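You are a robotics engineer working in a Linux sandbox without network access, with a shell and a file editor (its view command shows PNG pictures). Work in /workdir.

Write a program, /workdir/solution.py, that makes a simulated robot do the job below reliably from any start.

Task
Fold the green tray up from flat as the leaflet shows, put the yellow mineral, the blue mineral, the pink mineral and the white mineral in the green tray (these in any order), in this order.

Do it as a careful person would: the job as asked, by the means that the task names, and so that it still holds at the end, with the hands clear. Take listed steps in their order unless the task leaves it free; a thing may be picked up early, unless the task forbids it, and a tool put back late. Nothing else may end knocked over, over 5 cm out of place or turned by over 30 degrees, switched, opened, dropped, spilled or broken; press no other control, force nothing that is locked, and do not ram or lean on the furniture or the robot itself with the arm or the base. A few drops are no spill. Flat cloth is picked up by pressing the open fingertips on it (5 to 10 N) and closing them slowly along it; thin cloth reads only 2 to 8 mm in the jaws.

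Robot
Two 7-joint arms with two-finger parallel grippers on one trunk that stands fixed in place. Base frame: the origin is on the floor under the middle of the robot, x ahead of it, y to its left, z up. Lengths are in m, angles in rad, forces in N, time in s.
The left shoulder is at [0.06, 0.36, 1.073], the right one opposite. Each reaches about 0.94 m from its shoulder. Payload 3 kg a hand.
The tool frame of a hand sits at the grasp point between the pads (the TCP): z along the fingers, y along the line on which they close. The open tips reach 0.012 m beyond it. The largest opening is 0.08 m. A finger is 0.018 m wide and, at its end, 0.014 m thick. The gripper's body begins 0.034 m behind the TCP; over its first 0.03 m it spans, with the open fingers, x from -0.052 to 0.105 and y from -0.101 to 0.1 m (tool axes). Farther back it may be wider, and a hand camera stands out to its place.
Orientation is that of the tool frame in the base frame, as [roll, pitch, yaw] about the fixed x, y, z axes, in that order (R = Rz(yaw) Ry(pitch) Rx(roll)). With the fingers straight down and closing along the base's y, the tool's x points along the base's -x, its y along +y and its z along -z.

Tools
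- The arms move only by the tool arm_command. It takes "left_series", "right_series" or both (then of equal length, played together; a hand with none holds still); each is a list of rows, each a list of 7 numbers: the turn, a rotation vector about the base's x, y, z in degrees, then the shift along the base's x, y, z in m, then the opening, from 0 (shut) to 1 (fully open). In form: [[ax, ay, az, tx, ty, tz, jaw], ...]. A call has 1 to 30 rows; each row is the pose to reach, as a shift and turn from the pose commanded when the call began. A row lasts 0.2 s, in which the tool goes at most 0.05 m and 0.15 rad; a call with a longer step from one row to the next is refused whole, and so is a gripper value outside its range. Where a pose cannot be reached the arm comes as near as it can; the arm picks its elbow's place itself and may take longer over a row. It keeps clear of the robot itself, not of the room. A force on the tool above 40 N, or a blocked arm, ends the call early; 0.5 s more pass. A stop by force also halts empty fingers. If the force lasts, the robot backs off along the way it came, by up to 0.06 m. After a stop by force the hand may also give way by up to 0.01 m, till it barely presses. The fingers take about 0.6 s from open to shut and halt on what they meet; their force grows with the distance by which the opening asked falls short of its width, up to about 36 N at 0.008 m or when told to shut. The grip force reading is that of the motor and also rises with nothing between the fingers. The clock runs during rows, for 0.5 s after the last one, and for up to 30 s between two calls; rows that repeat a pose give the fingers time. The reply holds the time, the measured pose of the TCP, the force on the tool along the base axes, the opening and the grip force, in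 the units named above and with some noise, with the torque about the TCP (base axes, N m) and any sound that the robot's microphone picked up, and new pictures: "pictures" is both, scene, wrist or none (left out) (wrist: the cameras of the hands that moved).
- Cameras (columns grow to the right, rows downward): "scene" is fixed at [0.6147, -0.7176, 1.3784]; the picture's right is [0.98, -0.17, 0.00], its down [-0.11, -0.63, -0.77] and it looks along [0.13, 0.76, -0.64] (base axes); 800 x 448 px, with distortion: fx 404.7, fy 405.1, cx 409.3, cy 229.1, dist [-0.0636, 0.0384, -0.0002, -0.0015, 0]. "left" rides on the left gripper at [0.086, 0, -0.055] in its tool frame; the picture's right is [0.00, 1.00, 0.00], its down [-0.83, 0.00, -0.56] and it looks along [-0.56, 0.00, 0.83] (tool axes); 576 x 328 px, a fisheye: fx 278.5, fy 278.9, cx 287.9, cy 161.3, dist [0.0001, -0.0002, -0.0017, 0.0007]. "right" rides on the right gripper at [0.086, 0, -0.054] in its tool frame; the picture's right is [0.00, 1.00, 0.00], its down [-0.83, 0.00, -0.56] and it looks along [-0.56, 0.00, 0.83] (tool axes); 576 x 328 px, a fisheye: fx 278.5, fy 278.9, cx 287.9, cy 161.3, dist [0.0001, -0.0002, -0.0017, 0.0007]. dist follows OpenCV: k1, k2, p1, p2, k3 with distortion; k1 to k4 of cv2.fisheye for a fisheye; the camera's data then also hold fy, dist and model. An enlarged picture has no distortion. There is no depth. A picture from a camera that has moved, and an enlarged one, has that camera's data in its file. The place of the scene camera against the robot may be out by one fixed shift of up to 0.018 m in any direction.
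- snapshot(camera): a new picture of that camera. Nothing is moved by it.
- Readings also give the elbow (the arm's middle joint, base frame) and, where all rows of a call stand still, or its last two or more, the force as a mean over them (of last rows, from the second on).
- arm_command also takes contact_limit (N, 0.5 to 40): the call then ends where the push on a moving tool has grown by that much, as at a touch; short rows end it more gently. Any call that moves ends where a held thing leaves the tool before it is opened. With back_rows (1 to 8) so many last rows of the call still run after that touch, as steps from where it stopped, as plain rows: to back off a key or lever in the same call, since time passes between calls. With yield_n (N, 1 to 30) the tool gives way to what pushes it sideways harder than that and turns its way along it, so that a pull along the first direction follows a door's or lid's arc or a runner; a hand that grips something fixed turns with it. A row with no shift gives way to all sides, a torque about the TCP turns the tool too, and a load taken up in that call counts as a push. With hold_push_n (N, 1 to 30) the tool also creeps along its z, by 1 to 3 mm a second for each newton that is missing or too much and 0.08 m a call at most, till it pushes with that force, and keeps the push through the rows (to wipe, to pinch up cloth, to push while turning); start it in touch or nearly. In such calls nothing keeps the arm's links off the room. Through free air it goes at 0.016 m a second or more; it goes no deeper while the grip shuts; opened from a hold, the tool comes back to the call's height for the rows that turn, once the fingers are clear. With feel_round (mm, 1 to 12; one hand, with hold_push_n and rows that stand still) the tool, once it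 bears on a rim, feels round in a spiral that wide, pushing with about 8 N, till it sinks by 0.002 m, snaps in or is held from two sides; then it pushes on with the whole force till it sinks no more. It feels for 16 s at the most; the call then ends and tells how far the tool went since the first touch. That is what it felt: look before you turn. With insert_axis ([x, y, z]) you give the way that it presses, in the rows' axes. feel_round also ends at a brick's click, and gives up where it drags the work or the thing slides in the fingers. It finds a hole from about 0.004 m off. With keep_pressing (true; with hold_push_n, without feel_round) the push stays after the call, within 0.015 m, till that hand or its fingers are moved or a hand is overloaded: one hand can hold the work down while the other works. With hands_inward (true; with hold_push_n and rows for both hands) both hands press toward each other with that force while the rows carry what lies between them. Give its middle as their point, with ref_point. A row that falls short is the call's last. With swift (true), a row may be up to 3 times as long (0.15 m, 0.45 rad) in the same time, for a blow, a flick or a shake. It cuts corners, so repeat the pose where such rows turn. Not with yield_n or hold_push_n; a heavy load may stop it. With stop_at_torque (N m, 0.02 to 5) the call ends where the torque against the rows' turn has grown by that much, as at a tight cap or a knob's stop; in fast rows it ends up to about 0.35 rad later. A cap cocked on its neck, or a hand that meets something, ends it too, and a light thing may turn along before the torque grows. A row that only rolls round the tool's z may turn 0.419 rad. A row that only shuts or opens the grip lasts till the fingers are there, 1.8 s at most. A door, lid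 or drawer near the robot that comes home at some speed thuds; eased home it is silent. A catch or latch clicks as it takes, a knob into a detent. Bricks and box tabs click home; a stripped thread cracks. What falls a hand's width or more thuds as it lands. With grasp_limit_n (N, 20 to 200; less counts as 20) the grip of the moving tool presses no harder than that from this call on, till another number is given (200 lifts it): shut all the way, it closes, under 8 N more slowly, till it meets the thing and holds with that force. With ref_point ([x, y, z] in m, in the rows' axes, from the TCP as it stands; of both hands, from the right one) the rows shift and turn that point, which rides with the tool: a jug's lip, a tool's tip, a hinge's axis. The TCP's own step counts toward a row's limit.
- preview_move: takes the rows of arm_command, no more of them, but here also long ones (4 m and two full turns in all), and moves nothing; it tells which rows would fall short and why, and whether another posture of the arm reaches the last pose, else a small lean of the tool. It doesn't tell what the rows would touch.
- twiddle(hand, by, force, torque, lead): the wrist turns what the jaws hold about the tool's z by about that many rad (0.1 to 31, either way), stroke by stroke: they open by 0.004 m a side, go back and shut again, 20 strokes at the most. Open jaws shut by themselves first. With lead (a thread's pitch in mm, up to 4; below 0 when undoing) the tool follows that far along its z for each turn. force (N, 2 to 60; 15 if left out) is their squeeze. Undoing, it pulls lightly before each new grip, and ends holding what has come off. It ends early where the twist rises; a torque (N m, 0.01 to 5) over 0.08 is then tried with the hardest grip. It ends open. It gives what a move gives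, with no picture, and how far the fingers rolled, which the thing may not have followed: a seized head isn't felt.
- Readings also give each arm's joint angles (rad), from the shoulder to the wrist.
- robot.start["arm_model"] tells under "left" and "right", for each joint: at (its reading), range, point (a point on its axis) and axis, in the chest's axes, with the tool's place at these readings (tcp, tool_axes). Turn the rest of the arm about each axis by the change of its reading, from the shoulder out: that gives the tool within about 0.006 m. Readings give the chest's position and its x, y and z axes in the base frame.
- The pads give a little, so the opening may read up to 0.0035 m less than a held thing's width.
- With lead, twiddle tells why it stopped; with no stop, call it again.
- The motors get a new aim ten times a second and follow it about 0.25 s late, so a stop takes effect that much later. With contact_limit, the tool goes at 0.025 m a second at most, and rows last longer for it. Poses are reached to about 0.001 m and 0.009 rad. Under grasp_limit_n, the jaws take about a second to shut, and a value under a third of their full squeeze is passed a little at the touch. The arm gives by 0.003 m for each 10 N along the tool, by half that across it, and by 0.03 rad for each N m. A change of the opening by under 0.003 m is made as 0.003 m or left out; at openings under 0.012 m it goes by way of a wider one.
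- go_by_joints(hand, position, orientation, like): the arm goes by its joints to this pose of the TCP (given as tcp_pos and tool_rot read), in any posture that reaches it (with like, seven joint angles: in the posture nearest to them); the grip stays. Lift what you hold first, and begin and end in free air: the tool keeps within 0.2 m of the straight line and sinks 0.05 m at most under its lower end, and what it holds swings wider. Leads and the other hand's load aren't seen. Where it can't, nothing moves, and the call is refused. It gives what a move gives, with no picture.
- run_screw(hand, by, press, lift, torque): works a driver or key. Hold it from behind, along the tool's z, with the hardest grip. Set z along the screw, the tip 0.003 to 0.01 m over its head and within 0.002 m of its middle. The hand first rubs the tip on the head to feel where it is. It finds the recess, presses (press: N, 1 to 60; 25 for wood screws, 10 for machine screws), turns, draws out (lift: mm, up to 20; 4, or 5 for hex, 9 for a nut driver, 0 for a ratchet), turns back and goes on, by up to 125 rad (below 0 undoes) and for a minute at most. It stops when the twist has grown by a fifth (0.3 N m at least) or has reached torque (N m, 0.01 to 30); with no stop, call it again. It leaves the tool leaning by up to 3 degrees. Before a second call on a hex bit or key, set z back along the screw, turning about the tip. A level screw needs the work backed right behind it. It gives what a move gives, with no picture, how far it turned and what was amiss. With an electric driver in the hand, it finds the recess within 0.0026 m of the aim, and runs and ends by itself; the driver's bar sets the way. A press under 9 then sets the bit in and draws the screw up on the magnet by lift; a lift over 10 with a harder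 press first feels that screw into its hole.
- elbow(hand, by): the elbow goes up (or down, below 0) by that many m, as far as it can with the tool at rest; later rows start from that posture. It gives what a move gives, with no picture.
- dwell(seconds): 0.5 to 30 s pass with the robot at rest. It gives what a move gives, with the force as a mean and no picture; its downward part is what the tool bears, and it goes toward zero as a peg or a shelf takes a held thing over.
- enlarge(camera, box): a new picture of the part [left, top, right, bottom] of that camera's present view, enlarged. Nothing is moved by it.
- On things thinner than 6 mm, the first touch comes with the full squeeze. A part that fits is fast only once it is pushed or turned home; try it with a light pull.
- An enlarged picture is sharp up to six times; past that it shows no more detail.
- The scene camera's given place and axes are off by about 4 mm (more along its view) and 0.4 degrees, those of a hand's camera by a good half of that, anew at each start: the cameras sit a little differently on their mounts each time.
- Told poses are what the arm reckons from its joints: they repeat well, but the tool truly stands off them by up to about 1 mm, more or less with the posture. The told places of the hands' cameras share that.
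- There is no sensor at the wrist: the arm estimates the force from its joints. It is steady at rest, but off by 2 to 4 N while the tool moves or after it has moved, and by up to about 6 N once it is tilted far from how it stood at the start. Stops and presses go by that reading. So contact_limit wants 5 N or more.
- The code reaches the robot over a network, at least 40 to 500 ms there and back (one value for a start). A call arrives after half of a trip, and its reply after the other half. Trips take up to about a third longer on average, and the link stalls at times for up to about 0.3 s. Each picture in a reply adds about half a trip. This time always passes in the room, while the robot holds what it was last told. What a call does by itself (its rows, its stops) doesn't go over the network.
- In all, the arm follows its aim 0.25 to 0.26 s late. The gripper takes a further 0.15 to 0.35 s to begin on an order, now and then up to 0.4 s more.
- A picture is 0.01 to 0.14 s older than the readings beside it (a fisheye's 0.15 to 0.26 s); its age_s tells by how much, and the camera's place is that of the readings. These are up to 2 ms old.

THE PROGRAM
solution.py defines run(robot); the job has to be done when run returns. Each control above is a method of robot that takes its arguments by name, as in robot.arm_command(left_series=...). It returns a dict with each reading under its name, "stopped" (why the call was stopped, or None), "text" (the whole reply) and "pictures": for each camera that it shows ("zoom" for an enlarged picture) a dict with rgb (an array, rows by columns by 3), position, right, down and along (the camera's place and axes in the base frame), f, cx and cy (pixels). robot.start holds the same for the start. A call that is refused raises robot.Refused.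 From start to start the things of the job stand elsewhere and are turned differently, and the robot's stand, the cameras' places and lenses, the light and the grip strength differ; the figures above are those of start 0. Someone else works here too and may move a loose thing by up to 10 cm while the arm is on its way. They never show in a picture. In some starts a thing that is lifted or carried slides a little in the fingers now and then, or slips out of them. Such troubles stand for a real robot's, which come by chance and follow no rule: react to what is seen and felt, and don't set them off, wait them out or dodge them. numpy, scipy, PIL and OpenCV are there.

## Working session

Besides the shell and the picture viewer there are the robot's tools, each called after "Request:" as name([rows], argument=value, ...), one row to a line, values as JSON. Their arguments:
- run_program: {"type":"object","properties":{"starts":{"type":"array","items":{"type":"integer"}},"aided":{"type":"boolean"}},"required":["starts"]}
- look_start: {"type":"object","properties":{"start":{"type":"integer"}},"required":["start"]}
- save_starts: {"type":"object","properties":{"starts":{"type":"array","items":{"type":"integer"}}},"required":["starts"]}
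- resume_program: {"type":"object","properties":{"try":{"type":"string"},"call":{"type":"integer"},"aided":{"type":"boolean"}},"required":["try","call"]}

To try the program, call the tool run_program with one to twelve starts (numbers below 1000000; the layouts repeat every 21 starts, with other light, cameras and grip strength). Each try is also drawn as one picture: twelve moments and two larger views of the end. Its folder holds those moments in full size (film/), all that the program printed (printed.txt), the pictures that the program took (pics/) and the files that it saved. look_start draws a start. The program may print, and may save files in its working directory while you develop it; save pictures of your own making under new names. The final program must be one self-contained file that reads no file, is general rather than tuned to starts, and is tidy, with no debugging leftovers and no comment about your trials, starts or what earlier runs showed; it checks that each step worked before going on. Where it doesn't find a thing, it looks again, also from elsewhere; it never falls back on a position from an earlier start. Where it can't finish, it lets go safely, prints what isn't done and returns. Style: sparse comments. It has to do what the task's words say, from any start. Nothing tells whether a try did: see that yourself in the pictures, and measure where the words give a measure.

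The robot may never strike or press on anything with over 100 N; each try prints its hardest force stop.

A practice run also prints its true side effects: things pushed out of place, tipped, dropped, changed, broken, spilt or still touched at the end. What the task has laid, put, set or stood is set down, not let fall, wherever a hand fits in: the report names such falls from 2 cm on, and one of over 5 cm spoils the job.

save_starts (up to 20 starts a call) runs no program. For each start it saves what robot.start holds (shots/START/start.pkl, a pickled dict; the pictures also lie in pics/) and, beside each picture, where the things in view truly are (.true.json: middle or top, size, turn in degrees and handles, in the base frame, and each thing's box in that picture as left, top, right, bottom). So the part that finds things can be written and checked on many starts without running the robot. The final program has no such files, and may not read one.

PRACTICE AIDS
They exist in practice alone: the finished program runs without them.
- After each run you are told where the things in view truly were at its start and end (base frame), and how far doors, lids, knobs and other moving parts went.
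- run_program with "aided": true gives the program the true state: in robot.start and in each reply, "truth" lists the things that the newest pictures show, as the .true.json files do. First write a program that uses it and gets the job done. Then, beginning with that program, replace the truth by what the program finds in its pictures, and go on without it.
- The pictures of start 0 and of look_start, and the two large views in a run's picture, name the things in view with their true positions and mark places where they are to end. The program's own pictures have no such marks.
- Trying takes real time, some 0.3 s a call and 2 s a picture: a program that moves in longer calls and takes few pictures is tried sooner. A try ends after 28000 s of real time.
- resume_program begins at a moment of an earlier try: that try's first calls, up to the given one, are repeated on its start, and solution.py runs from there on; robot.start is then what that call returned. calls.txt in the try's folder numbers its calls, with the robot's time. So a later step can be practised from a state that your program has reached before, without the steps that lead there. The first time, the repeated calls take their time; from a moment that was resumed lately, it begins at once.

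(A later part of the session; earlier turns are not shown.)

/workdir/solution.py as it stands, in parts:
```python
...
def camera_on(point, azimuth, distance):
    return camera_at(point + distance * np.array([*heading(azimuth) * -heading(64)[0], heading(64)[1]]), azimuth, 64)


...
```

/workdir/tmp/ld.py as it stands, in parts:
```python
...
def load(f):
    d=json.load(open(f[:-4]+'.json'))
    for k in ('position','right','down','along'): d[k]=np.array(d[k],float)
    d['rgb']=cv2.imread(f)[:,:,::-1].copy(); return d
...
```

Request:
run_program(starts=[25,27,29,31,33,35,36,37,38,39])

```text
start 25: the program ran to its end; ended at 867 s after 329 calls; force stops 1, the hardest at 40 N; side effects: none; picture: runs/070_start25/film.png
truly, at the start (base frame, m): green tray middle [0.671, -0.047, 0.741], turned -64.0 degrees; yellow mineral middle [0.561, 0.251, 0.758], turned -87.0 degrees; green tray inside top [0.674, -0.046, 0.743], turned -64.0 degrees; blue mineral middle [0.685, 0.202, 0.759], turned -92.0 degrees; pink mineral middle [0.601, -0.291, 0.759], turned -88.0 degrees; white mineral middle [0.681, -0.305, 0.759], turned -62.0 degrees; green tray left inner wall middle [0.595, 0.107, 0.741], turned to 0.0 degrees (shut 90.0, open 0.0); green tray left wall top middle [0.607, 0.083, 0.741], turned to 0.0 degrees (shut 90.0, open 0.0); green tray left outer wall middle [0.619, 0.058, 0.741], turned to 0.0 degrees (shut 90.0, open 0.0); green tray left front ear middle [0.543, 0.02, 0.741], turned to 0.0 degrees (shut 90.0, open 0.0); green tray left back ear middle [0.695, 0.095, 0.741], turned to 0.0 degrees (shut 90.0, open 0.0); green tray front wall middle [0.594, -0.085, 0.741], turned to 0.0 degrees (shut 90.0, open 0.0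); green tray back wall middle [0.747, -0.01, 0.741], turned to -0.0 degrees (shut 90.0, open 0.0); green tray right front ear middle [0.646, -0.189, 0.741], turned to 0.0 degrees (shut 90.0, open 0.0); green tray right inner wall middle [0.746, -0.202, 0.741], turned to 0.0 degrees (shut 90.0, open 0.0); green tray right wall top middle [0.734, -0.177, 0.741], turned to 0.0 degrees (shut 90.0, open 0.0)
truly, at the end (base frame, m): green tray middle [0.614, -0.038, 0.741], turned -89.0 degrees; yellow mineral middle [0.644, -0.035, 0.761], turned -88.0 degrees; green tray inside top [0.618, -0.038, 0.743], turned -89.0 degrees; blue mineral middle [0.587, -0.037, 0.762], turned -89.0 degrees; pink mineral middle [0.617, -0.087, 0.762], turned 2.0 degrees; white mineral middle [0.615, 0.016, 0.762], turned 91.0 degrees; green tray right wall top middle [0.616, -0.128, 0.79], turned to 89.7 degrees (shut 90.0, open 0.0); green tray left wall top middle [0.613, 0.053, 0.79], turned to 88.0 degrees (shut 90.0, open 0.0); green tray right outer wall middle [0.616, -0.131, 0.766], turned to 89.4 degrees (shut 90.0, open 0.0); green tray right inner wall middle [0.616, -0.124, 0.766], turned to 89.5 degrees (shut 90.0, open 0.0); green tray left outer wall middle [0.613, 0.056, 0.766], turned to 89.4 degrees (shut 90.0, open 0.0); green tray left inner wall middle [0.613, 0.049, 0.766], turned to 91.1 degrees (shut 90.0, open 0.0); green tray front wall middle [0.553, -0.039, 0.766], turned to 89.4 degrees (shut 90.0, open 0.0); green tray back wall middle [0.676, -0.037, 0.766], turned to 89.4 degrees (shut 90.0, open 0.0)
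truly, parts that move: green tray left inner wall turns from 90 (shut) to 0 (open) degrees: 0 at the start, 0 to 111 on the way, 91.1 at the end; green tray left wall top turns from 90 (shut) to 0 (open) degrees: 0 at the start, 0 to 94.1 on the way, 88 at the end; green tray left outer wall turns from 90 (shut) to 0 (open) degrees: 0 at the start, 0 to 92.6 on the way, 89.4 at the end; green tray left front ear turns from 90 (shut) to 0 (open) degrees: 0 at the start, -16.7 to 153 on the way, 89.5 at the end; green tray left back ear turns from 90 (shut) to 0 (open) degrees: 0 at the start, -17.8 to 150.7 on the way, 89.5 at the end; green tray front wall turns from 90 (shut) to 0 (open) degrees: 0 at the start, -0.3 to 141.9 on the way, 89.4 at the end; green tray back wall turns from 90 (shut) to 0 (open) degrees: -0 at the start, -0 to 142.3 on the way, 89.4 at the end; green tray right front ear turns from 90 (shut) to 0 (open) degrees: 0 at the start, -16.7 to 152.2 on the way, 89.5 at the end
Trying to raise the front wall: a hand met something.
The tray is folded and holds all four minerals.

start 27: the program ran to its end; ended at 943 s after 315 calls; force stops 0; side effects: none; picture: runs/070_start27/film.png
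truly, at the start (base frame, m): green tray middle [0.673, -0.03, 0.741], turned -119.0 degrees; yellow mineral middle [0.679, 0.297, 0.758], turned -45.0 degrees; green tray inside top [0.677, -0.032, 0.743], turned -119.0 degrees; blue mineral middle [0.775, 0.282, 0.759], turned -76.0 degrees; pink mineral middle [0.579, -0.336, 0.759], turned -99.0 degrees; white mineral middle [0.858, -0.262, 0.759], turned -40.0 degrees; green tray left front ear middle [0.657, 0.113, 0.741], turned to 0.0 degrees (shut 90.0, open 0.0); green tray right inner wall middle [0.589, -0.18, 0.741], turned to 0.0 degrees (shut 90.0, open 0.0); green tray right wall top middle [0.603, -0.156, 0.741], turned to 0.0 degrees (shut 90.0, open 0.0); green tray front wall middle [0.599, 0.012, 0.741], turned to 0.0 degrees (shut 90.0, open 0.0); green tray right outer wall middle [0.616, -0.132, 0.741], turned to 0.0 degrees (shut 90.0, open 0.0); green tray right front ear middle [0.543, -0.091, 0.741], turned to 0.0 degrees (shut 90.0, open 0.0); green tray right back ear middle [0.69, -0.173, 0.741], turned to 0.0 degrees (shut 90.0, open 0.0); green tray left outer wall middle [0.731, 0.073, 0.741], turned to 0.0 degrees (shut 90.0, open 0.0); green tray left wall top middle [0.744, 0.097, 0.741], turned to 0.0 degrees (shut 90.0, open 0.0); green tray left inner wall middle [0.757, 0.12, 0.741], turned to 0.0 degrees (shut 90.0, open 0.0)
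truly, at the end (base frame, m): green tray middle [0.618, -0.044, 0.741], turned -89.0 degrees; yellow mineral middle [0.647, -0.044, 0.761], turned 1.0 degrees; green tray inside top [0.622, -0.044, 0.743], turned -89.0 degrees; blue mineral middle [0.591, -0.045, 0.761], turned 101.0 degrees; pink mineral middle [0.618, -0.093, 0.762], turned 0.0 degrees; white mineral middle [0.616, 0.009, 0.762], turned 92.0 degrees; green tray right wall top middle [0.618, -0.134, 0.79], turned to 89.8 degrees (shut 90.0, open 0.0); green tray left wall top middle [0.617, 0.046, 0.79], turned to 88.7 degrees (shut 90.0, open 0.0); green tray right outer wall middle [0.618, -0.138, 0.766], turned to 89.4 degrees (shut 90.0, open 0.0); green tray right inner wall middle [0.618, -0.131, 0.766], turned to 89.4 degrees (shut 90.0, open 0.0); green tray left outer wall middle [0.617, 0.049, 0.766], turned to 89.4 degrees (shut 90.0, open 0.0); green tray left inner wall middle [0.617, 0.042, 0.766], turned to 90.4 degrees (shut 90.0, open 0.0); green tray front wall middle [0.556, -0.045, 0.766], turned to 89.4 degrees (shut 90.0, open 0.0); green tray back wall middle [0.679, -0.044, 0.766], turned to 89.4 degrees (shut 90.0, open 0.0)
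truly, parts that move: green tray left front ear turns from 90 (shut) to 0 (open) degrees: 0 at the start, -20 to 154.9 on the way, 89.5 at the end; green tray right inner wall turns from 90 (shut) to 0 (open) degrees: 0 at the start, 0 to 106.7 on the way, 89.4 at the end; green tray right wall top turns from 90 (shut) to 0 (open) degrees: 0 at the start, 0 to 99.5 on the way, 89.8 at the end; green tray front wall turns from 90 (shut) to 0 (open) degrees: 0 at the start, -0.3 to 143.1 on the way, 89.4 at the end; green tray right outer wall turns from 90 (shut) to 0 (open) degrees: 0 at the start, 0 to 90.6 on the way, 89.4 at the end; green tray right front ear turns from 90 (shut) to 0 (open) degrees: 0 at the start, -20 to 154 on the way, 89.5 at the end; green tray right back ear turns from 90 (shut) to 0 (open) degrees: 0 at the start, -23.1 to 149 on the way, 89.5 at the end; green tray left outer wall turns from 90 (shut) to 0 (open) degrees: 0 at the start, 0 to 90.9 on the way, 89.4 at the end
Trying to put the blue mineral in the tray: what the hand held got away.
The tray is folded and holds all four minerals.

start 29: the program ran to its end; ended at 119 s after 44 calls; force stops 0; side effects: none; picture: runs/070_start29/film.png
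truly, at the start (base frame, m): green tray middle [0.739, -0.076, 0.741], turned -93.0 degrees; yellow mineral middle [0.639, 0.184, 0.758], turned -66.0 degrees; green tray inside top [0.743, -0.076, 0.743], turned -93.0 degrees; blue mineral middle [0.716, 0.217, 0.759], turned -123.0 degrees; pink mineral middle [0.686, -0.376, 0.759], turned -64.0 degrees; white mineral middle [0.81, -0.362, 0.759], turned -50.0 degrees; green tray right front ear middle [0.649, -0.188, 0.741], turned to 0.0 degrees (shut 90.0, open 0.0); green tray left front ear middle [0.661, 0.046, 0.741], turned to 0.0 degrees (shut 90.0, open 0.0); green tray right inner wall middle [0.73, -0.247, 0.741], turned to 0.0 degrees (shut 90.0, open 0.0); green tray left inner wall middle [0.748, 0.096, 0.741], turned to 0.0 degrees (shut 90.0, open 0.0); green tray right wall top middle [0.731, -0.22, 0.741], turned to 0.0 degrees (shut 90.0, open 0.0); green tray left wall top middle [0.747, 0.069, 0.741], turned to 0.0 degrees (shut 90.0, open 0.0); green tray right outer wall middle [0.733, -0.193, 0.741], turned to 0.0 degrees (shut 90.0, open 0.0); green tray left outer wall middle [0.745, 0.042, 0.741], turned to 0.0 degrees (shut 90.0, open 0.0); green tray front wall middle [0.653, -0.071, 0.741], turned to 0.0 degrees (shut 90.0, open 0.0); green tray left back ear middle [0.83, 0.037, 0.741], turned to 0.0 degrees (shut 90.0, open 0.0)
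truly, at the end (base frame, m): green tray middle [0.739, -0.075, 0.741], turned -93.0 degrees; yellow mineral middle [0.639, 0.184, 0.758], turned -66.0 degrees; green tray inside top [0.743, -0.076, 0.743], turned -93.0 degrees; blue mineral middle [0.716, 0.217, 0.759], turned -123.0 degrees; pink mineral middle [0.686, -0.376, 0.759], turned -64.0 degrees; white mineral middle [0.81, -0.362, 0.759], turned -50.0 degrees; green tray front wall middle [0.654, -0.071, 0.742], turned to 0.0 degrees (shut 90.0, open 0.0); green tray left outer wall middle [0.746, 0.042, 0.742], turned to 0.0 degrees (shut 90.0, open 0.0); green tray left front ear middle [0.662, 0.046, 0.742], turned to 0.0 degrees (shut 90.0, open 0.0); green tray left wall top middle [0.747, 0.069, 0.742], turned to -0.0 degrees (shut 90.0, open 0.0); green tray back wall middle [0.825, -0.08, 0.742], turned to 0.0 degrees (shut 90.0, open 0.0); green tray left back ear middle [0.83, 0.037, 0.742], turned to 0.0 degrees (shut 90.0, open 0.0); green tray left inner wall middle [0.749, 0.096, 0.742], turned to -0.0 degrees (shut 90.0, open 0.0); green tray right outer wall middle [0.733, -0.193, 0.742], turned to 0.0 degrees (shut 90.0, open 0.0); green tray right front ear middle [0.649, -0.187, 0.742], turned to 0.0 degrees (shut 90.0, open 0.0); green tray right wall top middle [0.731, -0.22, 0.742], turned to -0.0 degrees (shut 90.0, open 0.0)
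truly, parts that move: green tray right front ear turns from 90 (shut) to 0 (open) degrees: 0 at the start, 0 to 0 on the way, 0 at the end; green tray left front ear turns from 90 (shut) to 0 (open) degrees: 0 at the start, 0 to 0 on the way, 0 at the end; green tray right inner wall turns from 90 (shut) to 0 (open) degrees: 0 at the start, 0 to 0 on the way, -0 at the end; green tray left inner wall turns from 90 (shut) to 0 (open) degrees: 0 at the start, 0 to 0 on the way, -0 at the end; green tray right wall top turns from 90 (shut) to 0 (open) degrees: 0 at the start, 0 to 0 on the way, -0 at the end; green tray left wall top turns from 90 (shut) to 0 (open) degrees: 0 at the start, 0 to 0 on the way, -0 at the end; green tray right outer wall turns from 90 (shut) to 0 (open) degrees: 0 at the start, 0 to 0 on the way, 0 at the end; green tray left outer wall turns from 90 (shut) to 0 (open) degrees: 0 at the start, 0 to 0 on the way, 0 at the end
While getting its bearings: a pose was out of reach.
While getting its bearings: a pose was out of reach.
While getting its bearings: a pose was out of reach.
While getting its bearings: a pose was out of reach.
Stopped: cannot find the blank on the table. Not done: fold the tray, put the yellow mineral in, put the blue mineral in, put the pink mineral in, put the white mineral in.

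start 31: the program ran to its end; ended at 759 s after 301 calls; force stops 0; side effects: none; picture: runs/070_start31/film.png
truly, at the start (base frame, m): green tray middle [0.697, -0.022, 0.741], turned -117.0 degrees; yellow mineral middle [0.575, 0.138, 0.758], turned -95.0 degrees; green tray inside top [0.7, -0.024, 0.743], turned -117.0 degrees; blue mineral middle [0.763, 0.288, 0.759], turned -118.0 degrees; pink mineral middle [0.686, -0.285, 0.759], turned -116.0 degrees; white mineral middle [0.68, -0.371, 0.759], turned -78.0 degrees; green tray left front ear middle [0.676, 0.12, 0.741], turned to 0.0 degrees (shut 90.0, open 0.0); green tray left inner wall middle [0.776, 0.13, 0.741], turned to 0.0 degrees (shut 90.0, open 0.0); green tray left wall top middle [0.764, 0.106, 0.741], turned to 0.0 degrees (shut 90.0, open 0.0); green tray right inner wall middle [0.618, -0.174, 0.741], turned to 0.0 degrees (shut 90.0, open 0.0); green tray left outer wall middle [0.751, 0.082, 0.741], turned to 0.0 degrees (shut 90.0, open 0.0); green tray right wall top middle [0.63, -0.151, 0.741], turned to 0.0 degrees (shut 90.0, open 0.0); green tray front wall middle [0.621, 0.017, 0.741], turned to 0.0 degrees (shut 90.0, open 0.0); green tray right outer wall middle [0.643, -0.126, 0.741], turned to 0.0 degrees (shut 90.0, open 0.0); green tray right front ear middle [0.568, -0.087, 0.741], turned to 0.0 degrees (shut 90.0, open 0.0); green tray right back ear middle [0.718, -0.165, 0.741], turned to 0.0 degrees (shut 90.0, open 0.0)
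truly, at the end (base frame, m): green tray middle [0.615, -0.046, 0.741], turned -90.0 degrees; yellow mineral middle [0.639, -0.046, 0.761], turned -92.0 degrees; green tray inside top [0.619, -0.046, 0.743], turned -90.0 degrees; blue mineral middle [0.587, -0.046, 0.762], turned -91.0 degrees; pink mineral middle [0.615, -0.096, 0.762], turned 0.0 degrees; white mineral middle [0.617, 0.003, 0.762], turned -1.0 degrees; green tray right wall top middle [0.614, -0.136, 0.79], turned to 89.5 degrees (shut 90.0, open 0.0); green tray left wall top middle [0.616, 0.044, 0.79], turned to 88.2 degrees (shut 90.0, open 0.0); green tray right outer wall middle [0.614, -0.139, 0.766], turned to 89.4 degrees (shut 90.0, open 0.0); green tray right inner wall middle [0.614, -0.132, 0.766], turned to 89.7 degrees (shut 90.0, open 0.0); green tray left outer wall middle [0.616, 0.048, 0.766], turned to 89.4 degrees (shut 90.0, open 0.0); green tray left inner wall middle [0.616, 0.041, 0.766], turned to 91.0 degrees (shut 90.0, open 0.0); green tray front wall middle [0.553, -0.045, 0.766], turned to 89.4 degrees (shut 90.0, open 0.0); green tray back wall middle [0.677, -0.046, 0.766], turned to 89.4 degrees (shut 90.0, open 0.0); tray leaflet middle [0.944, -0.167, 0.873], turned -90.0 degrees
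truly, parts that move: green tray left front ear turns from 90 (shut) to 0 (open) degrees: 0 at the start, -15 to 151.9 on the way, 89.5 at the end; green tray left inner wall turns from 90 (shut) to 0 (open) degrees: 0 at the start, 0 to 110.9 on the way, 91 at the end; green tray left wall top turns from 90 (shut) to 0 (open) degrees: 0 at the start, 0 to 98.9 on the way, 88.2 at the end; green tray right inner wall turns from 90 (shut) to 0 (open) degrees: 0 at the start, 0 to 107.1 on the way, 89.7 at the end; green tray left outer wall turns from 90 (shut) to 0 (open) degrees: 0 at the start, 0 to 91.3 on the way, 89.4 at the end; green tray right wall top turns from 90 (shut) to 0 (open) degrees: 0 at the start, 0 to 99.5 on the way, 89.5 at the end; green tray front wall turns from 90 (shut) to 0 (open) degrees: 0 at the start, -0.4 to 141.6 on the way, 89.4 at the end; green tray right outer wall turns from 90 (shut) to 0 (open) degrees: 0 at the start, 0 to 90.6 on the way, 89.4 at the end
The tray is folded and holds all four minerals.

start 33: the program ran to its end; ended at 902 s after 317 calls; force stops 0; side effects: none; picture: runs/070_start33/film.png
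truly, at the start (base frame, m): green tray middle [0.729, -0.004, 0.741], turned -81.0 degrees; yellow mineral middle [0.659, 0.235, 0.758], turned -101.0 degrees; green tray inside top [0.733, -0.004, 0.743], turned -81.0 degrees; blue mineral middle [0.753, 0.236, 0.759], turned -132.0 degrees; pink mineral middle [0.571, -0.261, 0.759], turned -111.0 degrees; white mineral middle [0.744, -0.277, 0.759], turned -72.0 degrees; green tray left inner wall middle [0.702, 0.165, 0.741], turned to 0.0 degrees (shut 90.0, open 0.0); green tray left wall top middle [0.707, 0.139, 0.741], turned to 0.0 degrees (shut 90.0, open 0.0); green tray left front ear middle [0.628, 0.098, 0.741], turned to 0.0 degrees (shut 90.0, open 0.0); green tray right front ear middle [0.665, -0.133, 0.741], turned to 0.0 degrees (shut 90.0, open 0.0); green tray left outer wall middle [0.711, 0.112, 0.741], turned to 0.0 degrees (shut 90.0, open 0.0); green tray left back ear middle [0.794, 0.124, 0.741], turned to 0.0 degrees (shut 90.0, open 0.0); green tray right inner wall middle [0.757, -0.174, 0.741], turned to 0.0 degrees (shut 90.0, open 0.0); green tray right wall top middle [0.752, -0.147, 0.741], turned to 0.0 degrees (shut 90.0, open 0.0); green tray front wall middle [0.645, -0.018, 0.741], turned to 0.0 degrees (shut 90.0, open 0.0); green tray right outer wall middle [0.748, -0.12, 0.741], turned to 0.0 degrees (shut 90.0, open 0.0)
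truly, at the end (base frame, m): green tray middle [0.621, -0.044, 0.741], turned -90.0 degrees; yellow mineral middle [0.647, -0.044, 0.761], turned -91.0 degrees; green tray inside top [0.625, -0.044, 0.743], turned -90.0 degrees; blue mineral middle [0.594, -0.043, 0.762], turned -90.0 degrees; pink mineral middle [0.621, -0.093, 0.762], turned 0.0 degrees; white mineral middle [0.622, 0.006, 0.762], turned 0.0 degrees; green tray right wall top middle [0.621, -0.134, 0.79], turned to 89.8 degrees (shut 90.0, open 0.0); green tray left wall top middle [0.621, 0.046, 0.79], turned to 90.0 degrees (shut 90.0, open 0.0); green tray right outer wall middle [0.621, -0.137, 0.766], turned to 89.4 degrees (shut 90.0, open 0.0); green tray right inner wall middle [0.621, -0.13, 0.766], turned to 89.4 degrees (shut 90.0, open 0.0); green tray left outer wall middle [0.621, 0.05, 0.766], turned to 89.4 degrees (shut 90.0, open 0.0); green tray left inner wall middle [0.621, 0.042, 0.766], turned to 89.1 degrees (shut 90.0, open 0.0); green tray front wall middle [0.559, -0.044, 0.766], turned to 89.4 degrees (shut 90.0, open 0.0); green tray back wall middle [0.683, -0.044, 0.766], turned to 89.4 degrees (shut 90.0, open 0.0)
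truly, parts that move: green tray left inner wall turns from 90 (shut) to 0 (open) degrees: 0 at the start, 0 to 98.9 on the way, 89.1 at the end; green tray left wall top turns from 90 (shut) to 0 (open) degrees: 0 at the start, 0 to 99.1 on the way, 90 at the end; green tray left front ear turns from 90 (shut) to 0 (open) degrees: 0 at the start, -22 to 149.8 on the way, 89.5 at the end; green tray right front ear turns from 90 (shut) to 0 (open) degrees: 0 at the start, -22 to 151.4 on the way, 89.5 at the end; green tray left outer wall turns from 90 (shut) to 0 (open) degrees: 0 at the start, 0 to 91.4 on the way, 89.4 at the end; green tray left back ear turns from 90 (shut) to 0 (open) degrees: 0 at the start, -19.1 to 153 on the way, 89.5 at the end; green tray right inner wall turns from 90 (shut) to 0 (open) degrees: 0 at the start, 0 to 99 on the way, 89.4 at the end; green tray right wall top turns from 90 (shut) to 0 (open) degrees: 0 at the start, -0.1 to 99.7 on the way, 89.8 at the end
Trying to move the pink mineral aside: a finger came down on something.
The tray is folded and holds all four minerals.

start 35: the program ran to its end; ended at 885 s after 318 calls; force stops 0; side effects: none; picture: runs/070_start35/film.png
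truly, at the start (base frame, m): green tray middle [0.672, -0.039, 0.741], turned -73.0 degrees; yellow mineral middle [0.603, 0.219, 0.758], turned -82.0 degrees; green tray inside top [0.676, -0.038, 0.743], turned -73.0 degrees; blue mineral middle [0.743, 0.212, 0.759], turned -125.0 degrees; pink mineral middle [0.615, -0.33, 0.759], turned -72.0 degrees; white mineral middle [0.759, -0.366, 0.759], turned -46.0 degrees; green tray right front ear middle [0.625, -0.175, 0.741], turned to 0.0 degrees (shut 90.0, open 0.0); green tray left inner wall middle [0.623, 0.126, 0.741], turned to 0.0 degrees (shut 90.0, open 0.0); green tray left front ear middle [0.558, 0.049, 0.741], turned to 0.0 degrees (shut 90.0, open 0.0); green tray left wall top middle [0.631, 0.1, 0.741], turned to 0.0 degrees (shut 90.0, open 0.0); green tray left outer wall middle [0.639, 0.074, 0.741], turned to 0.0 degrees (shut 90.0, open 0.0); green tray right inner wall middle [0.721, -0.204, 0.741], turned to 0.0 degrees (shut 90.0, open 0.0); green tray right wall top middle [0.714, -0.178, 0.741], turned to 0.0 degrees (shut 90.0, open 0.0); green tray front wall middle [0.59, -0.063, 0.741], turned to 0.0 degrees (shut 90.0, open 0.0); green tray right outer wall middle [0.706, -0.152, 0.741], turned to 0.0 degrees (shut 90.0, open 0.0); green tray left back ear middle [0.72, 0.097, 0.741], turned to 0.0 degrees (shut 90.0, open 0.0)
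truly, at the end (base frame, m): green tray middle [0.621, -0.048, 0.741], turned -91.0 degrees; yellow mineral middle [0.648, -0.049, 0.761], turned -91.0 degrees; green tray inside top [0.625, -0.048, 0.743], turned -91.0 degrees; blue mineral middle [0.594, -0.047, 0.762], turned -93.0 degrees; pink mineral middle [0.621, -0.101, 0.762], turned 91.0 degrees; white mineral middle [0.622, 0.003, 0.762], turned -3.0 degrees; green tray right wall top middle [0.62, -0.138, 0.79], turned to 89.5 degrees (shut 90.0, open 0.0); green tray left wall top middle [0.622, 0.043, 0.79], turned to 88.3 degrees (shut 90.0, open 0.0); green tray right outer wall middle [0.62, -0.141, 0.766], turned to 89.4 degrees (shut 90.0, open 0.0); green tray right inner wall middle [0.62, -0.134, 0.766], turned to 89.7 degrees (shut 90.0, open 0.0); green tray left outer wall middle [0.622, 0.046, 0.766], turned to 89.4 degrees (shut 90.0, open 0.0); green tray left inner wall middle [0.622, 0.039, 0.766], turned to 90.8 degrees (shut 90.0, open 0.0); green tray front wall middle [0.559, -0.047, 0.766], turned to 89.4 degrees (shut 90.0, open 0.0); green tray back wall middle [0.683, -0.048, 0.766], turned to 89.4 degrees (shut 90.0, open 0.0)
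truly, parts that move: green tray right front ear turns from 90 (shut) to 0 (open) degrees: 0 at the start, -17.2 to 152.4 on the way, 89.5 at the end; green tray left inner wall turns from 90 (shut) to 0 (open) degrees: 0 at the start, 0 to 110 on the way, 90.8 at the end; green tray left front ear turns from 90 (shut) to 0 (open) degrees: 0 at the start, -17.2 to 152.2 on the way, 89.5 at the end; green tray left wall top turns from 90 (shut) to 0 (open) degrees: 0 at the start, 0 to 98.6 on the way, 88.3 at the end; green tray left outer wall turns from 90 (shut) to 0 (open) degrees: 0 at the start, 0 to 92.2 on the way, 89.4 at the end; green tray right inner wall turns from 90 (shut) to 0 (open) degrees: 0 at the start, 0 to 105.9 on the way, 89.7 at the end; green tray right wall top turns from 90 (shut) to 0 (open) degrees: 0 at the start, 0 to 98.8 on the way, 89.5 at the end; green tray front wall turns from 90 (shut) to 0 (open) degrees: 0 at the start, -0.3 to 142.1 on the way, 89.4 at the end
Trying to put the pink mineral in the tray: what the hand held got away.
The tray is folded and holds all four minerals.

start 36: the program ran to its end; ended at 774 s after 284 calls; force stops 0; side effects: none; picture: runs/070_start36/film.png
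truly, at the start (base frame, m): green tray middle [0.693, -0.07, 0.741], turned -113.0 degrees; yellow mineral middle [0.69, 0.278, 0.758], turned -82.0 degrees; green tray inside top [0.697, -0.072, 0.743], turned -113.0 degrees; blue mineral middle [0.765, 0.276, 0.759], turned -92.0 degrees; pink mineral middle [0.556, -0.346, 0.759], turned -96.0 degrees; white mineral middle [0.829, -0.234, 0.759], turned -59.0 degrees; green tray right inner wall middle [0.626, -0.229, 0.741], turned to 0.0 degrees (shut 90.0, open 0.0); green tray right wall top middle [0.637, -0.204, 0.741], turned to 0.0 degrees (shut 90.0, open 0.0); green tray right outer wall middle [0.647, -0.179, 0.741], turned to 0.0 degrees (shut 90.0, open 0.0); green tray right back ear middle [0.725, -0.211, 0.741], turned to 0.0 degrees (shut 90.0, open 0.0); green tray right front ear middle [0.57, -0.145, 0.741], turned to 0.0 degrees (shut 90.0, open 0.0); green tray left front ear middle [0.66, 0.07, 0.741], turned to 0.0 degrees (shut 90.0, open 0.0); green tray left inner wall middle [0.759, 0.088, 0.741], turned to 0.0 degrees (shut 90.0, open 0.0); green tray left wall top middle [0.749, 0.063, 0.741], turned to 0.0 degrees (shut 90.0, open 0.0); green tray left outer wall middle [0.738, 0.038, 0.741], turned to 0.0 degrees (shut 90.0, open 0.0); green tray back wall middle [0.772, -0.103, 0.741], turned to -0.0 degrees (shut 90.0, open 0.0)
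truly, at the end (base frame, m): green tray middle [0.618, -0.043, 0.741], turned -89.0 degrees; yellow mineral middle [0.645, -0.043, 0.761], turned -89.0 degrees; green tray inside top [0.622, -0.043, 0.743], turned -89.0 degrees; blue mineral middle [0.591, -0.044, 0.762], turned -90.0 degrees; pink mineral middle [0.619, -0.092, 0.762], turned 1.0 degrees; white mineral middle [0.617, 0.006, 0.762], turned 2.0 degrees; green tray right wall top middle [0.619, -0.134, 0.79], turned to 89.4 degrees (shut 90.0, open 0.0); green tray right back ear middle [0.654, -0.133, 0.765], turned to 89.5 degrees (shut 90.0, open 0.0); green tray left wall top middle [0.617, 0.047, 0.79], turned to 87.8 degrees (shut 90.0, open 0.0); green tray right outer wall middle [0.619, -0.137, 0.766], turned to 89.4 degrees (shut 90.0, open 0.0); green tray right inner wall middle [0.619, -0.13, 0.766], turned to 89.8 degrees (shut 90.0, open 0.0); green tray right front ear middle [0.584, -0.134, 0.765], turned to 89.5 degrees (shut 90.0, open 0.0); green tray left back ear middle [0.651, 0.047, 0.765], turned to 89.5 degrees (shut 90.0, open 0.0); green tray left outer wall middle [0.616, 0.05, 0.766], turned to 89.4 degrees (shut 90.0, open 0.0); green tray left inner wall middle [0.617, 0.043, 0.766], turned to 91.4 degrees (shut 90.0, open 0.0); green tray left front ear middle [0.582, 0.046, 0.765], turned to 89.5 degrees (shut 90.0, open 0.0)
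truly, parts that move: green tray right inner wall turns from 90 (shut) to 0 (open) degrees: 0 at the start, 0 to 107.1 on the way, 89.8 at the end; green tray right wall top turns from 90 (shut) to 0 (open) degrees: 0 at the start, 0 to 98.9 on the way, 89.4 at the end; green tray right outer wall turns from 90 (shut) to 0 (open) degrees: 0 at the start, 0 to 90.6 on the way, 89.4 at the end; green tray right back ear turns from 90 (shut) to 0 (open) degrees: 0 at the start, -17.5 to 151.1 on the way, 89.5 at the end; green tray right front ear turns from 90 (shut) to 0 (open) degrees: 0 at the start, -20.7 to 154.7 on the way, 89.5 at the end; green tray left front ear turns from 90 (shut) to 0 (open) degrees: 0 at the start, -20.7 to 153.1 on the way, 89.5 at the end; green tray left inner wall turns from 90 (shut) to 0 (open) degrees: 0 at the start, 0 to 109 on the way, 91.4 at the end; green tray left wall top turns from 90 (shut) to 0 (open) degrees: 0 at the start, 0 to 95.2 on the way, 87.8 at the end
The tray is folded and holds all four minerals.

start 37: the program ran to its end; ended at 797 s after 298 calls; force stops 0; side effects: none; picture: runs/070_start37/film.png
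truly, at the start (base frame, m): green tray middle [0.737, -0.03, 0.741], turned -95.0 degrees; yellow mineral middle [0.653, 0.225, 0.758], turned -118.0 degrees; green tray inside top [0.741, -0.031, 0.743], turned -95.0 degrees; blue mineral middle [0.815, 0.25, 0.759], turned -109.0 degrees; pink mineral middle [0.603, -0.316, 0.759], turned -114.0 degrees; white mineral middle [0.791, -0.348, 0.759], turned -101.0 degrees; green tray left front ear middle [0.663, 0.093, 0.741], turned to 0.0 degrees (shut 90.0, open 0.0); green tray left inner wall middle [0.751, 0.141, 0.741], turned to 0.0 degrees (shut 90.0, open 0.0); green tray left wall top middle [0.749, 0.114, 0.741], turned to 0.0 degrees (shut 90.0, open 0.0); green tray left outer wall middle [0.747, 0.087, 0.741], turned to 0.0 degrees (shut 90.0, open 0.0); green tray front wall middle [0.651, -0.023, 0.741], turned to 0.0 degrees (shut 90.0, open 0.0); green tray right front ear middle [0.643, -0.139, 0.741], turned to 0.0 degrees (shut 90.0, open 0.0); green tray left back ear middle [0.831, 0.079, 0.741], turned to 0.0 degrees (shut 90.0, open 0.0); green tray right inner wall middle [0.722, -0.201, 0.741], turned to 0.0 degrees (shut 90.0, open 0.0); green tray right wall top middle [0.724, -0.175, 0.741], turned to 0.0 degrees (shut 90.0, open 0.0); green tray right outer wall middle [0.726, -0.147, 0.741], turned to 0.0 degrees (shut 90.0, open 0.0)
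truly, at the end (base frame, m): green tray middle [0.62, -0.045, 0.741], turned -90.0 degrees; yellow mineral middle [0.647, -0.045, 0.761], turned -91.0 degrees; green tray inside top [0.624, -0.045, 0.743], turned -90.0 degrees; blue mineral middle [0.592, -0.047, 0.762], turned -90.0 degrees; pink mineral middle [0.62, -0.096, 0.762], turned 1.0 degrees; white mineral middle [0.62, 0.004, 0.762], turned 1.0 degrees; green tray right wall top middle [0.62, -0.135, 0.79], turned to 89.7 degrees (shut 90.0, open 0.0); green tray left wall top middle [0.619, 0.046, 0.79], turned to 88.1 degrees (shut 90.0, open 0.0); green tray right outer wall middle [0.62, -0.138, 0.766], turned to 89.4 degrees (shut 90.0, open 0.0); green tray right inner wall middle [0.62, -0.131, 0.766], turned to 89.5 degrees (shut 90.0, open 0.0); green tray left outer wall middle [0.619, 0.049, 0.766], turned to 89.4 degrees (shut 90.0, open 0.0); green tray left inner wall middle [0.619, 0.042, 0.766], turned to 91.0 degrees (shut 90.0, open 0.0); green tray front wall middle [0.558, -0.045, 0.766], turned to 89.4 degrees (shut 90.0, open 0.0); green tray back wall middle [0.681, -0.044, 0.766], turned to 89.4 degrees (shut 90.0, open 0.0)
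truly, parts that move: green tray left front ear turns from 90 (shut) to 0 (open) degrees: 0 at the start, -20.4 to 150.8 on the way, 89.5 at the end; green tray left inner wall turns from 90 (shut) to 0 (open) degrees: 0 at the start, 0 to 109.1 on the way, 91 at the end; green tray left wall top turns from 90 (shut) to 0 (open) degrees: 0 at the start, 0 to 98.5 on the way, 88.1 at the end; green tray left outer wall turns from 90 (shut) to 0 (open) degrees: 0 at the start, 0 to 92.1 on the way, 89.4 at the end; green tray front wall turns from 90 (shut) to 0 (open) degrees: 0 at the start, -0.3 to 143.3 on the way, 89.4 at the end; green tray right front ear turns from 90 (shut) to 0 (open) degrees: 0 at the start, -20.4 to 154.2 on the way, 89.5 at the end; green tray left back ear turns from 90 (shut) to 0 (open) degrees: 0 at the start, -20.7 to 152.7 on the way, 89.5 at the end; green tray right inner wall turns from 90 (shut) to 0 (open) degrees: 0 at the start, 0 to 106.8 on the way, 89.5 at the end
The tray is folded and holds all four minerals.

start 38: the program ran to its end; ended at 913 s after 324 calls; force stops 0; side effects: none; picture: runs/070_start38/film.png
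truly, at the start (base frame, m): green tray middle [0.719, -0.079, 0.741], turned -58.0 degrees; yellow mineral middle [0.692, 0.242, 0.758], turned -74.0 degrees; green tray inside top [0.723, -0.077, 0.743], turned -58.0 degrees; blue mineral middle [0.806, 0.27, 0.759], turned -120.0 degrees; pink mineral middle [0.567, -0.253, 0.759], turned -59.0 degrees; white mineral middle [0.712, -0.3, 0.759], turned -90.0 degrees; green tray left inner wall middle [0.63, 0.067, 0.741], turned to 0.0 degrees (shut 90.0, open 0.0); green tray right front ear middle [0.709, -0.223, 0.741], turned to 0.0 degrees (shut 90.0, open 0.0); green tray left wall top middle [0.644, 0.045, 0.741], turned to 0.0 degrees (shut 90.0, open 0.0); green tray front wall middle [0.646, -0.124, 0.741], turned to 0.0 degrees (shut 90.0, open 0.0); green tray left back ear middle [0.73, 0.065, 0.741], turned to 0.0 degrees (shut 90.0, open 0.0); green tray left outer wall middle [0.658, 0.021, 0.741], turned to 0.0 degrees (shut 90.0, open 0.0); green tray right outer wall middle [0.781, -0.179, 0.741], turned to 0.0 degrees (shut 90.0, open 0.0); green tray left front ear middle [0.586, -0.023, 0.741], turned to 0.0 degrees (shut 90.0, open 0.0); green tray right wall top middle [0.795, -0.202, 0.741], turned to 0.0 degrees (shut 90.0, open 0.0); green tray right inner wall middle [0.809, -0.225, 0.741], turned to 0.0 degrees (shut 90.0, open 0.0)
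truly, at the end (base frame, m): green tray middle [0.616, -0.043, 0.741], turned -90.0 degrees; yellow mineral middle [0.644, -0.044, 0.763], turned -179.0 degrees; green tray inside top [0.62, -0.043, 0.743], turned -90.0 degrees; blue mineral middle [0.592, -0.043, 0.762], turned -91.0 degrees; pink mineral middle [0.616, -0.092, 0.762], turned 1.0 degrees; white mineral middle [0.615, 0.011, 0.762], turned 91.0 degrees; green tray right wall top middle [0.617, -0.134, 0.79], turned to 89.6 degrees (shut 90.0, open 0.0); green tray left wall top middle [0.616, 0.047, 0.79], turned to 87.7 degrees (shut 90.0, open 0.0); green tray right outer wall middle [0.617, -0.137, 0.766], turned to 89.4 degrees (shut 90.0, open 0.0); green tray right inner wall middle [0.617, -0.13, 0.766], turned to 89.6 degrees (shut 90.0, open 0.0); green tray left outer wall middle [0.616, 0.05, 0.766], turned to 89.4 degrees (shut 90.0, open 0.0); green tray left inner wall middle [0.616, 0.043, 0.766], turned to 91.4 degrees (shut 90.0, open 0.0); green tray front wall middle [0.555, -0.044, 0.766], turned to 89.4 degrees (shut 90.0, open 0.0); green tray back wall middle [0.678, -0.043, 0.766], turned to 89.4 degrees (shut 90.0, open 0.0)
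truly, parts that move: green tray left inner wall turns from 90 (shut) to 0 (open) degrees: 0 at the start, 0 to 110.5 on the way, 91.4 at the end; green tray right front ear turns from 90 (shut) to 0 (open) degrees: 0 at the start, -17 to 154.7 on the way, 89.5 at the end; green tray left wall top turns from 90 (shut) to 0 (open) degrees: 0 at the start, 0 to 93.5 on the way, 87.7 at the end; green tray front wall turns from 90 (shut) to 0 (open) degrees: 0 at the start, -0.3 to 142 on the way, 89.4 at the end; green tray left back ear turns from 90 (shut) to 0 (open) degrees: 0 at the start, -21.6 to 150.2 on the way, 89.5 at the end; green tray left outer wall turns from 90 (shut) to 0 (open) degrees: 0 at the start, 0 to 92.3 on the way, 89.4 at the end; green tray right outer wall turns from 90 (shut) to 0 (open) degrees: 0 at the start, 0 to 90.6 on the way, 89.4 at the end; green tray left front ear turns from 90 (shut) to 0 (open) degrees: 0 at the start, -17 to 153 on the way, 89.5 at the end
Trying to put the yellow mineral in the tray: what the hand held got away.
The tray is folded and holds all four minerals.

start 39: the program ran to its end; ended at 863 s after 301 calls; force stops 0; side effects: none; picture: runs/070_start39/film.png
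truly, at the start (base frame, m): green tray middle [0.685, -0.006, 0.741], turned -109.0 degrees; yellow mineral middle [0.679, 0.253, 0.758], turned -69.0 degrees; green tray inside top [0.688, -0.007, 0.743], turned -109.0 degrees; blue mineral middle [0.782, 0.246, 0.759], turned -106.0 degrees; pink mineral middle [0.573, -0.231, 0.759], turned -123.0 degrees; white mineral middle [0.845, -0.282, 0.759], turned -92.0 degrees; green tray left front ear middle [0.643, 0.132, 0.741], turned to 0.0 degrees (shut 90.0, open 0.0); green tray right inner wall middle [0.629, -0.168, 0.741], turned to 0.0 degrees (shut 90.0, open 0.0); green tray left inner wall middle [0.74, 0.157, 0.741], turned to 0.0 degrees (shut 90.0, open 0.0); green tray left wall top middle [0.731, 0.131, 0.741], turned to 0.0 degrees (shut 90.0, open 0.0); green tray right wall top middle [0.638, -0.143, 0.741], turned to 0.0 degrees (shut 90.0, open 0.0); green tray left outer wall middle [0.723, 0.105, 0.741], turned to 0.0 degrees (shut 90.0, open 0.0); green tray right outer wall middle [0.647, -0.117, 0.741], turned to 0.0 degrees (shut 90.0, open 0.0); green tray right back ear middle [0.727, -0.144, 0.741], turned to 0.0 degrees (shut 90.0, open 0.0); green tray front wall middle [0.604, 0.022, 0.741], turned to 0.0 degrees (shut 90.0, open 0.0); green tray right front ear middle [0.567, -0.089, 0.741], turned to 0.0 degrees (shut 90.0, open 0.0)
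truly, at the end (base frame, m): green tray middle [0.614, -0.042, 0.741], turned -89.0 degrees; yellow mineral middle [0.639, -0.042, 0.761], turned -89.0 degrees; green tray inside top [0.618, -0.042, 0.743], turned -89.0 degrees; blue mineral middle [0.586, -0.043, 0.762], turned -90.0 degrees; pink mineral middle [0.615, -0.093, 0.762], turned 0.0 degrees; white mineral middle [0.615, 0.007, 0.762], turned 0.0 degrees; green tray right wall top middle [0.615, -0.132, 0.79], turned to 89.7 degrees (shut 90.0, open 0.0); green tray left wall top middle [0.613, 0.048, 0.79], turned to 88.5 degrees (shut 90.0, open 0.0); green tray right outer wall middle [0.615, -0.135, 0.766], turned to 89.4 degrees (shut 90.0, open 0.0); green tray right front ear middle [0.58, -0.132, 0.765], turned to 89.5 degrees (shut 90.0, open 0.0); green tray right inner wall middle [0.615, -0.128, 0.766], turned to 89.4 degrees (shut 90.0, open 0.0); green tray left outer wall middle [0.613, 0.052, 0.766], turned to 89.4 degrees (shut 90.0, open 0.0); green tray left inner wall middle [0.613, 0.045, 0.766], turned to 90.6 degrees (shut 90.0, open 0.0); green tray front wall middle [0.552, -0.042, 0.766], turned to 89.4 degrees (shut 90.0, open 0.0); green tray back wall middle [0.676, -0.041, 0.766], turned to 89.4 degrees (shut 90.0, open 0.0)
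truly, parts that move: green tray left front ear turns from 90 (shut) to 0 (open) degrees: 0 at the start, -18.7 to 153 on the way, 89.5 at the end; green tray right inner wall turns from 90 (shut) to 0 (open) degrees: 0 at the start, 0 to 106.4 on the way, 89.4 at the end; green tray left inner wall turns from 90 (shut) to 0 (open) degrees: 0 at the start, 0 to 108.9 on the way, 90.6 at the end; green tray left wall top turns from 90 (shut) to 0 (open) degrees: 0 at the start, 0 to 98.7 on the way, 88.5 at the end; green tray right wall top turns from 90 (shut) to 0 (open) degrees: 0 at the start, 0 to 99.5 on the way, 89.7 at the end; green tray left outer wall turns from 90 (shut) to 0 (open) degrees: 0 at the start, 0 to 91.8 on the way, 89.4 at the end; green tray right outer wall turns from 90 (shut) to 0 (open) degrees: 0 at the start, 0 to 90.6 on the way, 89.4 at the end; green tray right back ear turns from 90 (shut) to 0 (open) degrees: 0 at the start, -16.9 to 154.5 on the way, 89.5 at the end
The tray is folded and holds all four minerals.
```

```bash
cd /workdir; ls runs/070_start29 runs/070_start29/pics | head -60; cut -c1-260 runs/070_start29/calls.txt | head -50
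```

```text
runs/070_start29:
calls.txt
film
film.png
pics
printed.txt
solution.py

runs/070_start29/pics:
000_left.json
000_left.png
000_right.json
000_right.png
000_scene.json
000_scene.png
001_left.json
001_left.png
001_right.json
001_right.png
011_left.json
011_left.png
011_right.json
011_right.png
014_left.json
014_left.png
015_left.json
015_left.png
018_left.json
018_left.png
018_right.json
018_right.png
025_left.json
025_left.png
025_right.json
025_right.png
028_left.json
028_left.png
029_left.json
029_left.png
032_left.json
032_left.png
032_right.json
032_right.png
039_left.json
039_left.png
039_right.json
039_right.png
043_left.json
043_left.png
045_left.json
045_left.png
047_left.json
047_left.png
047_right.json
047_right.png
054_left.json
054_left.png
054_right.json
054_right.png
057_left.json
1 1.8 s arm_command
2 5.2 s go_by_joints
3 8.1 s go_by_joints
4 11.3 s arm_command
5 14.2 s arm_command
6 17.8 s arm_command
7 19.1 s arm_command
8 22.0 s arm_command
9 24.4 s arm_command
10 27.3 s arm_command
11 30.3 s arm_command
12 32.1 s dwell
13 35.1 s arm_command
14 38.2 s arm_command
15 41.2 s arm_command
16 44.5 s arm_command
17 45.8 s arm_command
18 48.9 s arm_command
19 51.3 s arm_command
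20 54.2 s arm_command
21 57.2 s arm_command
22 59.0 s dwell
23 62.4 s arm_command
24 66.5 s arm_command
25 69.4 s arm_command
26 72.8 s arm_command
27 74.1 s arm_command
28 77.1 s arm_command
29 79.7 s go_by_joints
30 81.7 s arm_command
31 84.8 s arm_command
32 87.3 s arm_command
33 89.1 s dwell
34 92.3 s arm_command
35 96.5 s arm_command
36 99.4 s arm_command
37 103.2 s arm_command
38 104.5 s arm_command
39 107.6 s arm_command
40 109.9 s arm_command
41 113.0 s arm_command
42 115.2 s arm_command
43 117.0 s dwell
44 118.7 s dwell
```

View /workdir/runs/070_start29/film.png

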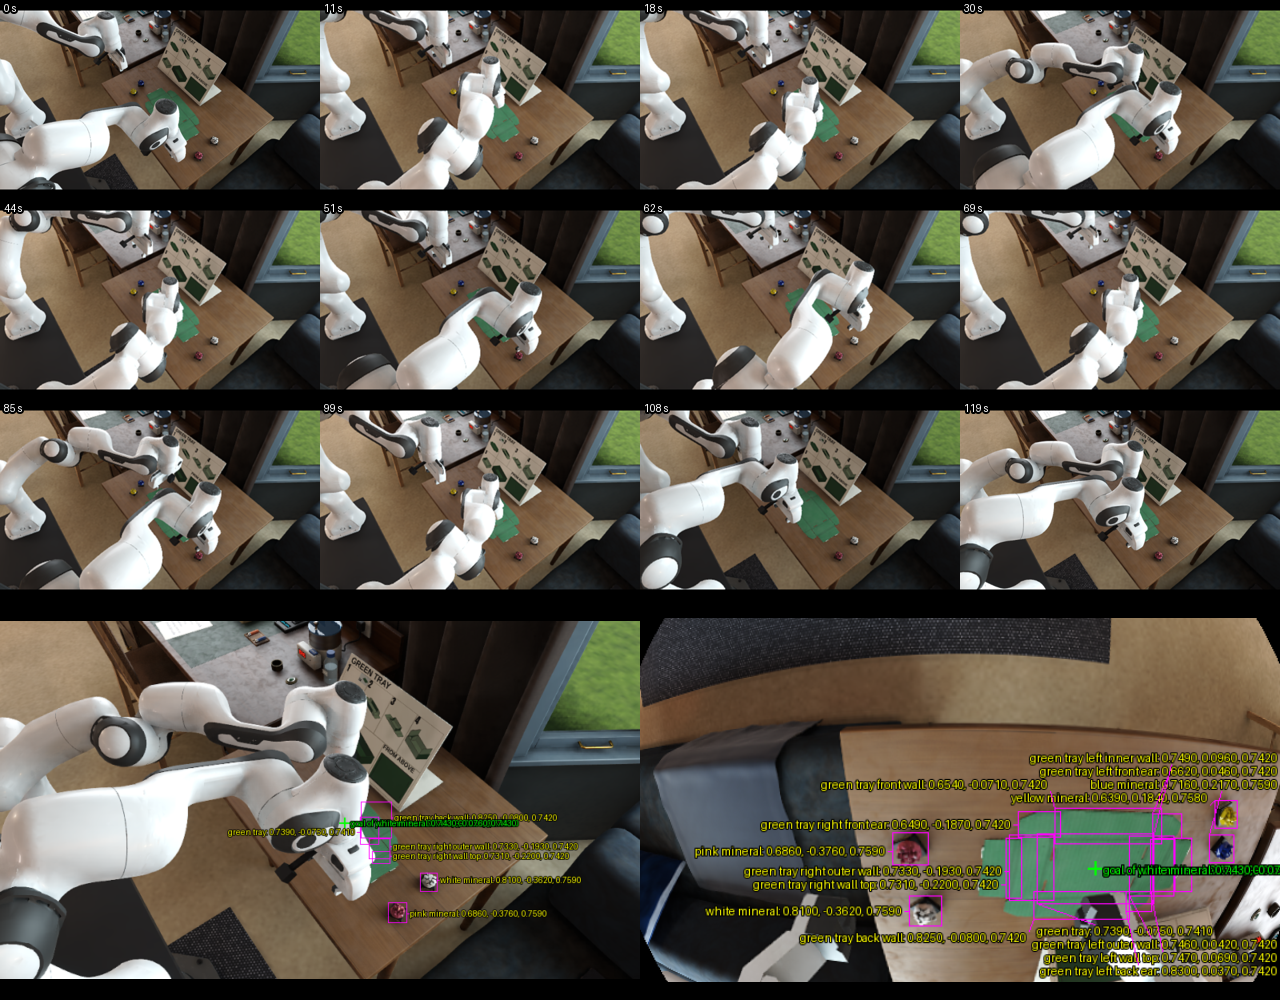

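```bash
cd /workdir && ls shots | wc -l && python3 - <<'E'
import json, glob, pickle, numpy as np, importlib.util
spec = importlib.util.spec_from_file_location('s','solution.py'); s = importlib.util.module_from_spec(spec); import sys; sys.modules['s']=s; spec.loader.exec_module(s)
rows=[]
for d in sorted(glob.glob('shots/*'), key=lambda p:int(p.split('/')[1])):
    n=int(d.split('/')[1])
    tr=None
    for f in glob.glob(d+'/pics/*.true.json')+glob.glob(d+'/*.true.json'):
        j=json.load(open(f))
        things=j if isinstance(j,list) else j.get('things',j)
        for t in things:
            if isinstance(t,dict) and t.get('name')=='green tray': tr=t
    if tr is None: continue
    o=np.array(tr.get('middle'))
    out=[]
    for side in (1,-1):
        for az,dist in ((-80*side,.33),(20*side,.27)):
            p=s.camera_on(o,az,dist)
            out.append(np.linalg.norm((p.place-(0.06,0.36*side,0))[:2]))
    rows.append((n,o,out))
for n,o,out in sorted(rows,key=lambda r:-max(r[2]))[:14]: print(n,n%21,o,np.round(out,3))
print(len(rows))
E
cat runs/070_start29/pics/015_left.json | head -c 600
```

```text
40
{"position": [0.639, -0.0342, 1.0028], "right": [0.315, 0.9491, -0.0014], "down": [0.8472, -0.2805, 0.4514], "along": [0.428, -0.1433, -0.8924], "f": 278.5, "cx": 287.9, "cy": 161.3, "fy": 278.9, "dist": [0.0001, -0.0002, -0.0017, 0.0007], "model": "fisheye", "age_s": 0.161}Traceback (most recent call last):
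  File "<stdin>", line 17, in <module>
  File "/workdir/solution.py", line 535, in camera_on
    return camera_at(point + distance * np.array([*heading(azimuth) * -heading(64)[0], heading(64)[1]]), azimuth, 64)
                     ~~~~~~^~~~~~~~~~~~~~~~~~~~~~~~~~~~~~~~~~~~~~~~~~~~~~~~~~~~~~~~~~~~~~~~~~~~~~~~~~~~
TypeError: unsupported operand type(s) for +: 'NoneType' and 'float'
```

```bash
cd /workdir && f=$(ls shots/8/pics/*.true.json shots/8/*.true.json 2>/dev/null| head -1); echo $f; head -c 500 $f; for i in 011 014 015 018; do echo; echo $i; head -c 200 runs/070_start29/pics/${i}_left.json; done
```

```text
shots/8/pics/000_left.true.json
{"time_s": 0.0, "things": [{"name": "green tray", "centre": [0.739, -0.075, 0.741], "size": [0.186, 0.123, 0.003], "yaw": -93.0, "tilt": 0, "foot_top_z": [0.74, 0.743], "box": [130, 161, 239, 222]}, {"name": "yellow mineral", "centre": [0.639, 0.184, 0.758], "size": [0.039, 0.039, 0.036], "yaw": -66.0, "tilt": 0, "foot_top_z": [0.74, 0.776], "box": [325, 128, 358, 161]}, {"name": "green tray inside", "top": [0.743, -0.075, 0.743], "size": [0.142, 0.096], "yaw": -93.0}, {"name": "blue mineral", "
011
{"position": [0.511, 0.1792, 1.1237], "right": [0.0043, 1.0, -0.0005], "down": [0.9064, -0.0037, 0.4223], "along": [0.4223, -0.0023, -0.9064], "f": 278.5, "cx": 287.9, "cy": 161.3, "fy": 278.9, "dist"
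014
{"position": [0.7163, 0.0655, 1.0351], "right": [0.985, 0.1723, -0.0032], "down": [0.1558, -0.8824, 0.4441], "along": [0.0737, -0.4379, -0.896], "f": 278.5, "cx": 287.9, "cy": 161.3, "fy": 278.9, "dis
015
{"position": [0.639, -0.0342, 1.0028], "right": [0.315, 0.9491, -0.0014], "down": [0.8472, -0.2805, 0.4514], "along": [0.428, -0.1433, -0.8924], "f": 278.5, "cx": 287.9, "cy": 161.3, "fy": 278.9, "dis
018
{"position": [0.6302, 0.1799, 1.1236], "right": [0.0074, 1.0, 0.0016], "down": [0.9036, -0.0073, 0.4284], "along": [0.4284, -0.0017, -0.9036], "f": 278.5, "cx": 287.9, "cy": 161.3, "fy": 278.9, "dist"
```

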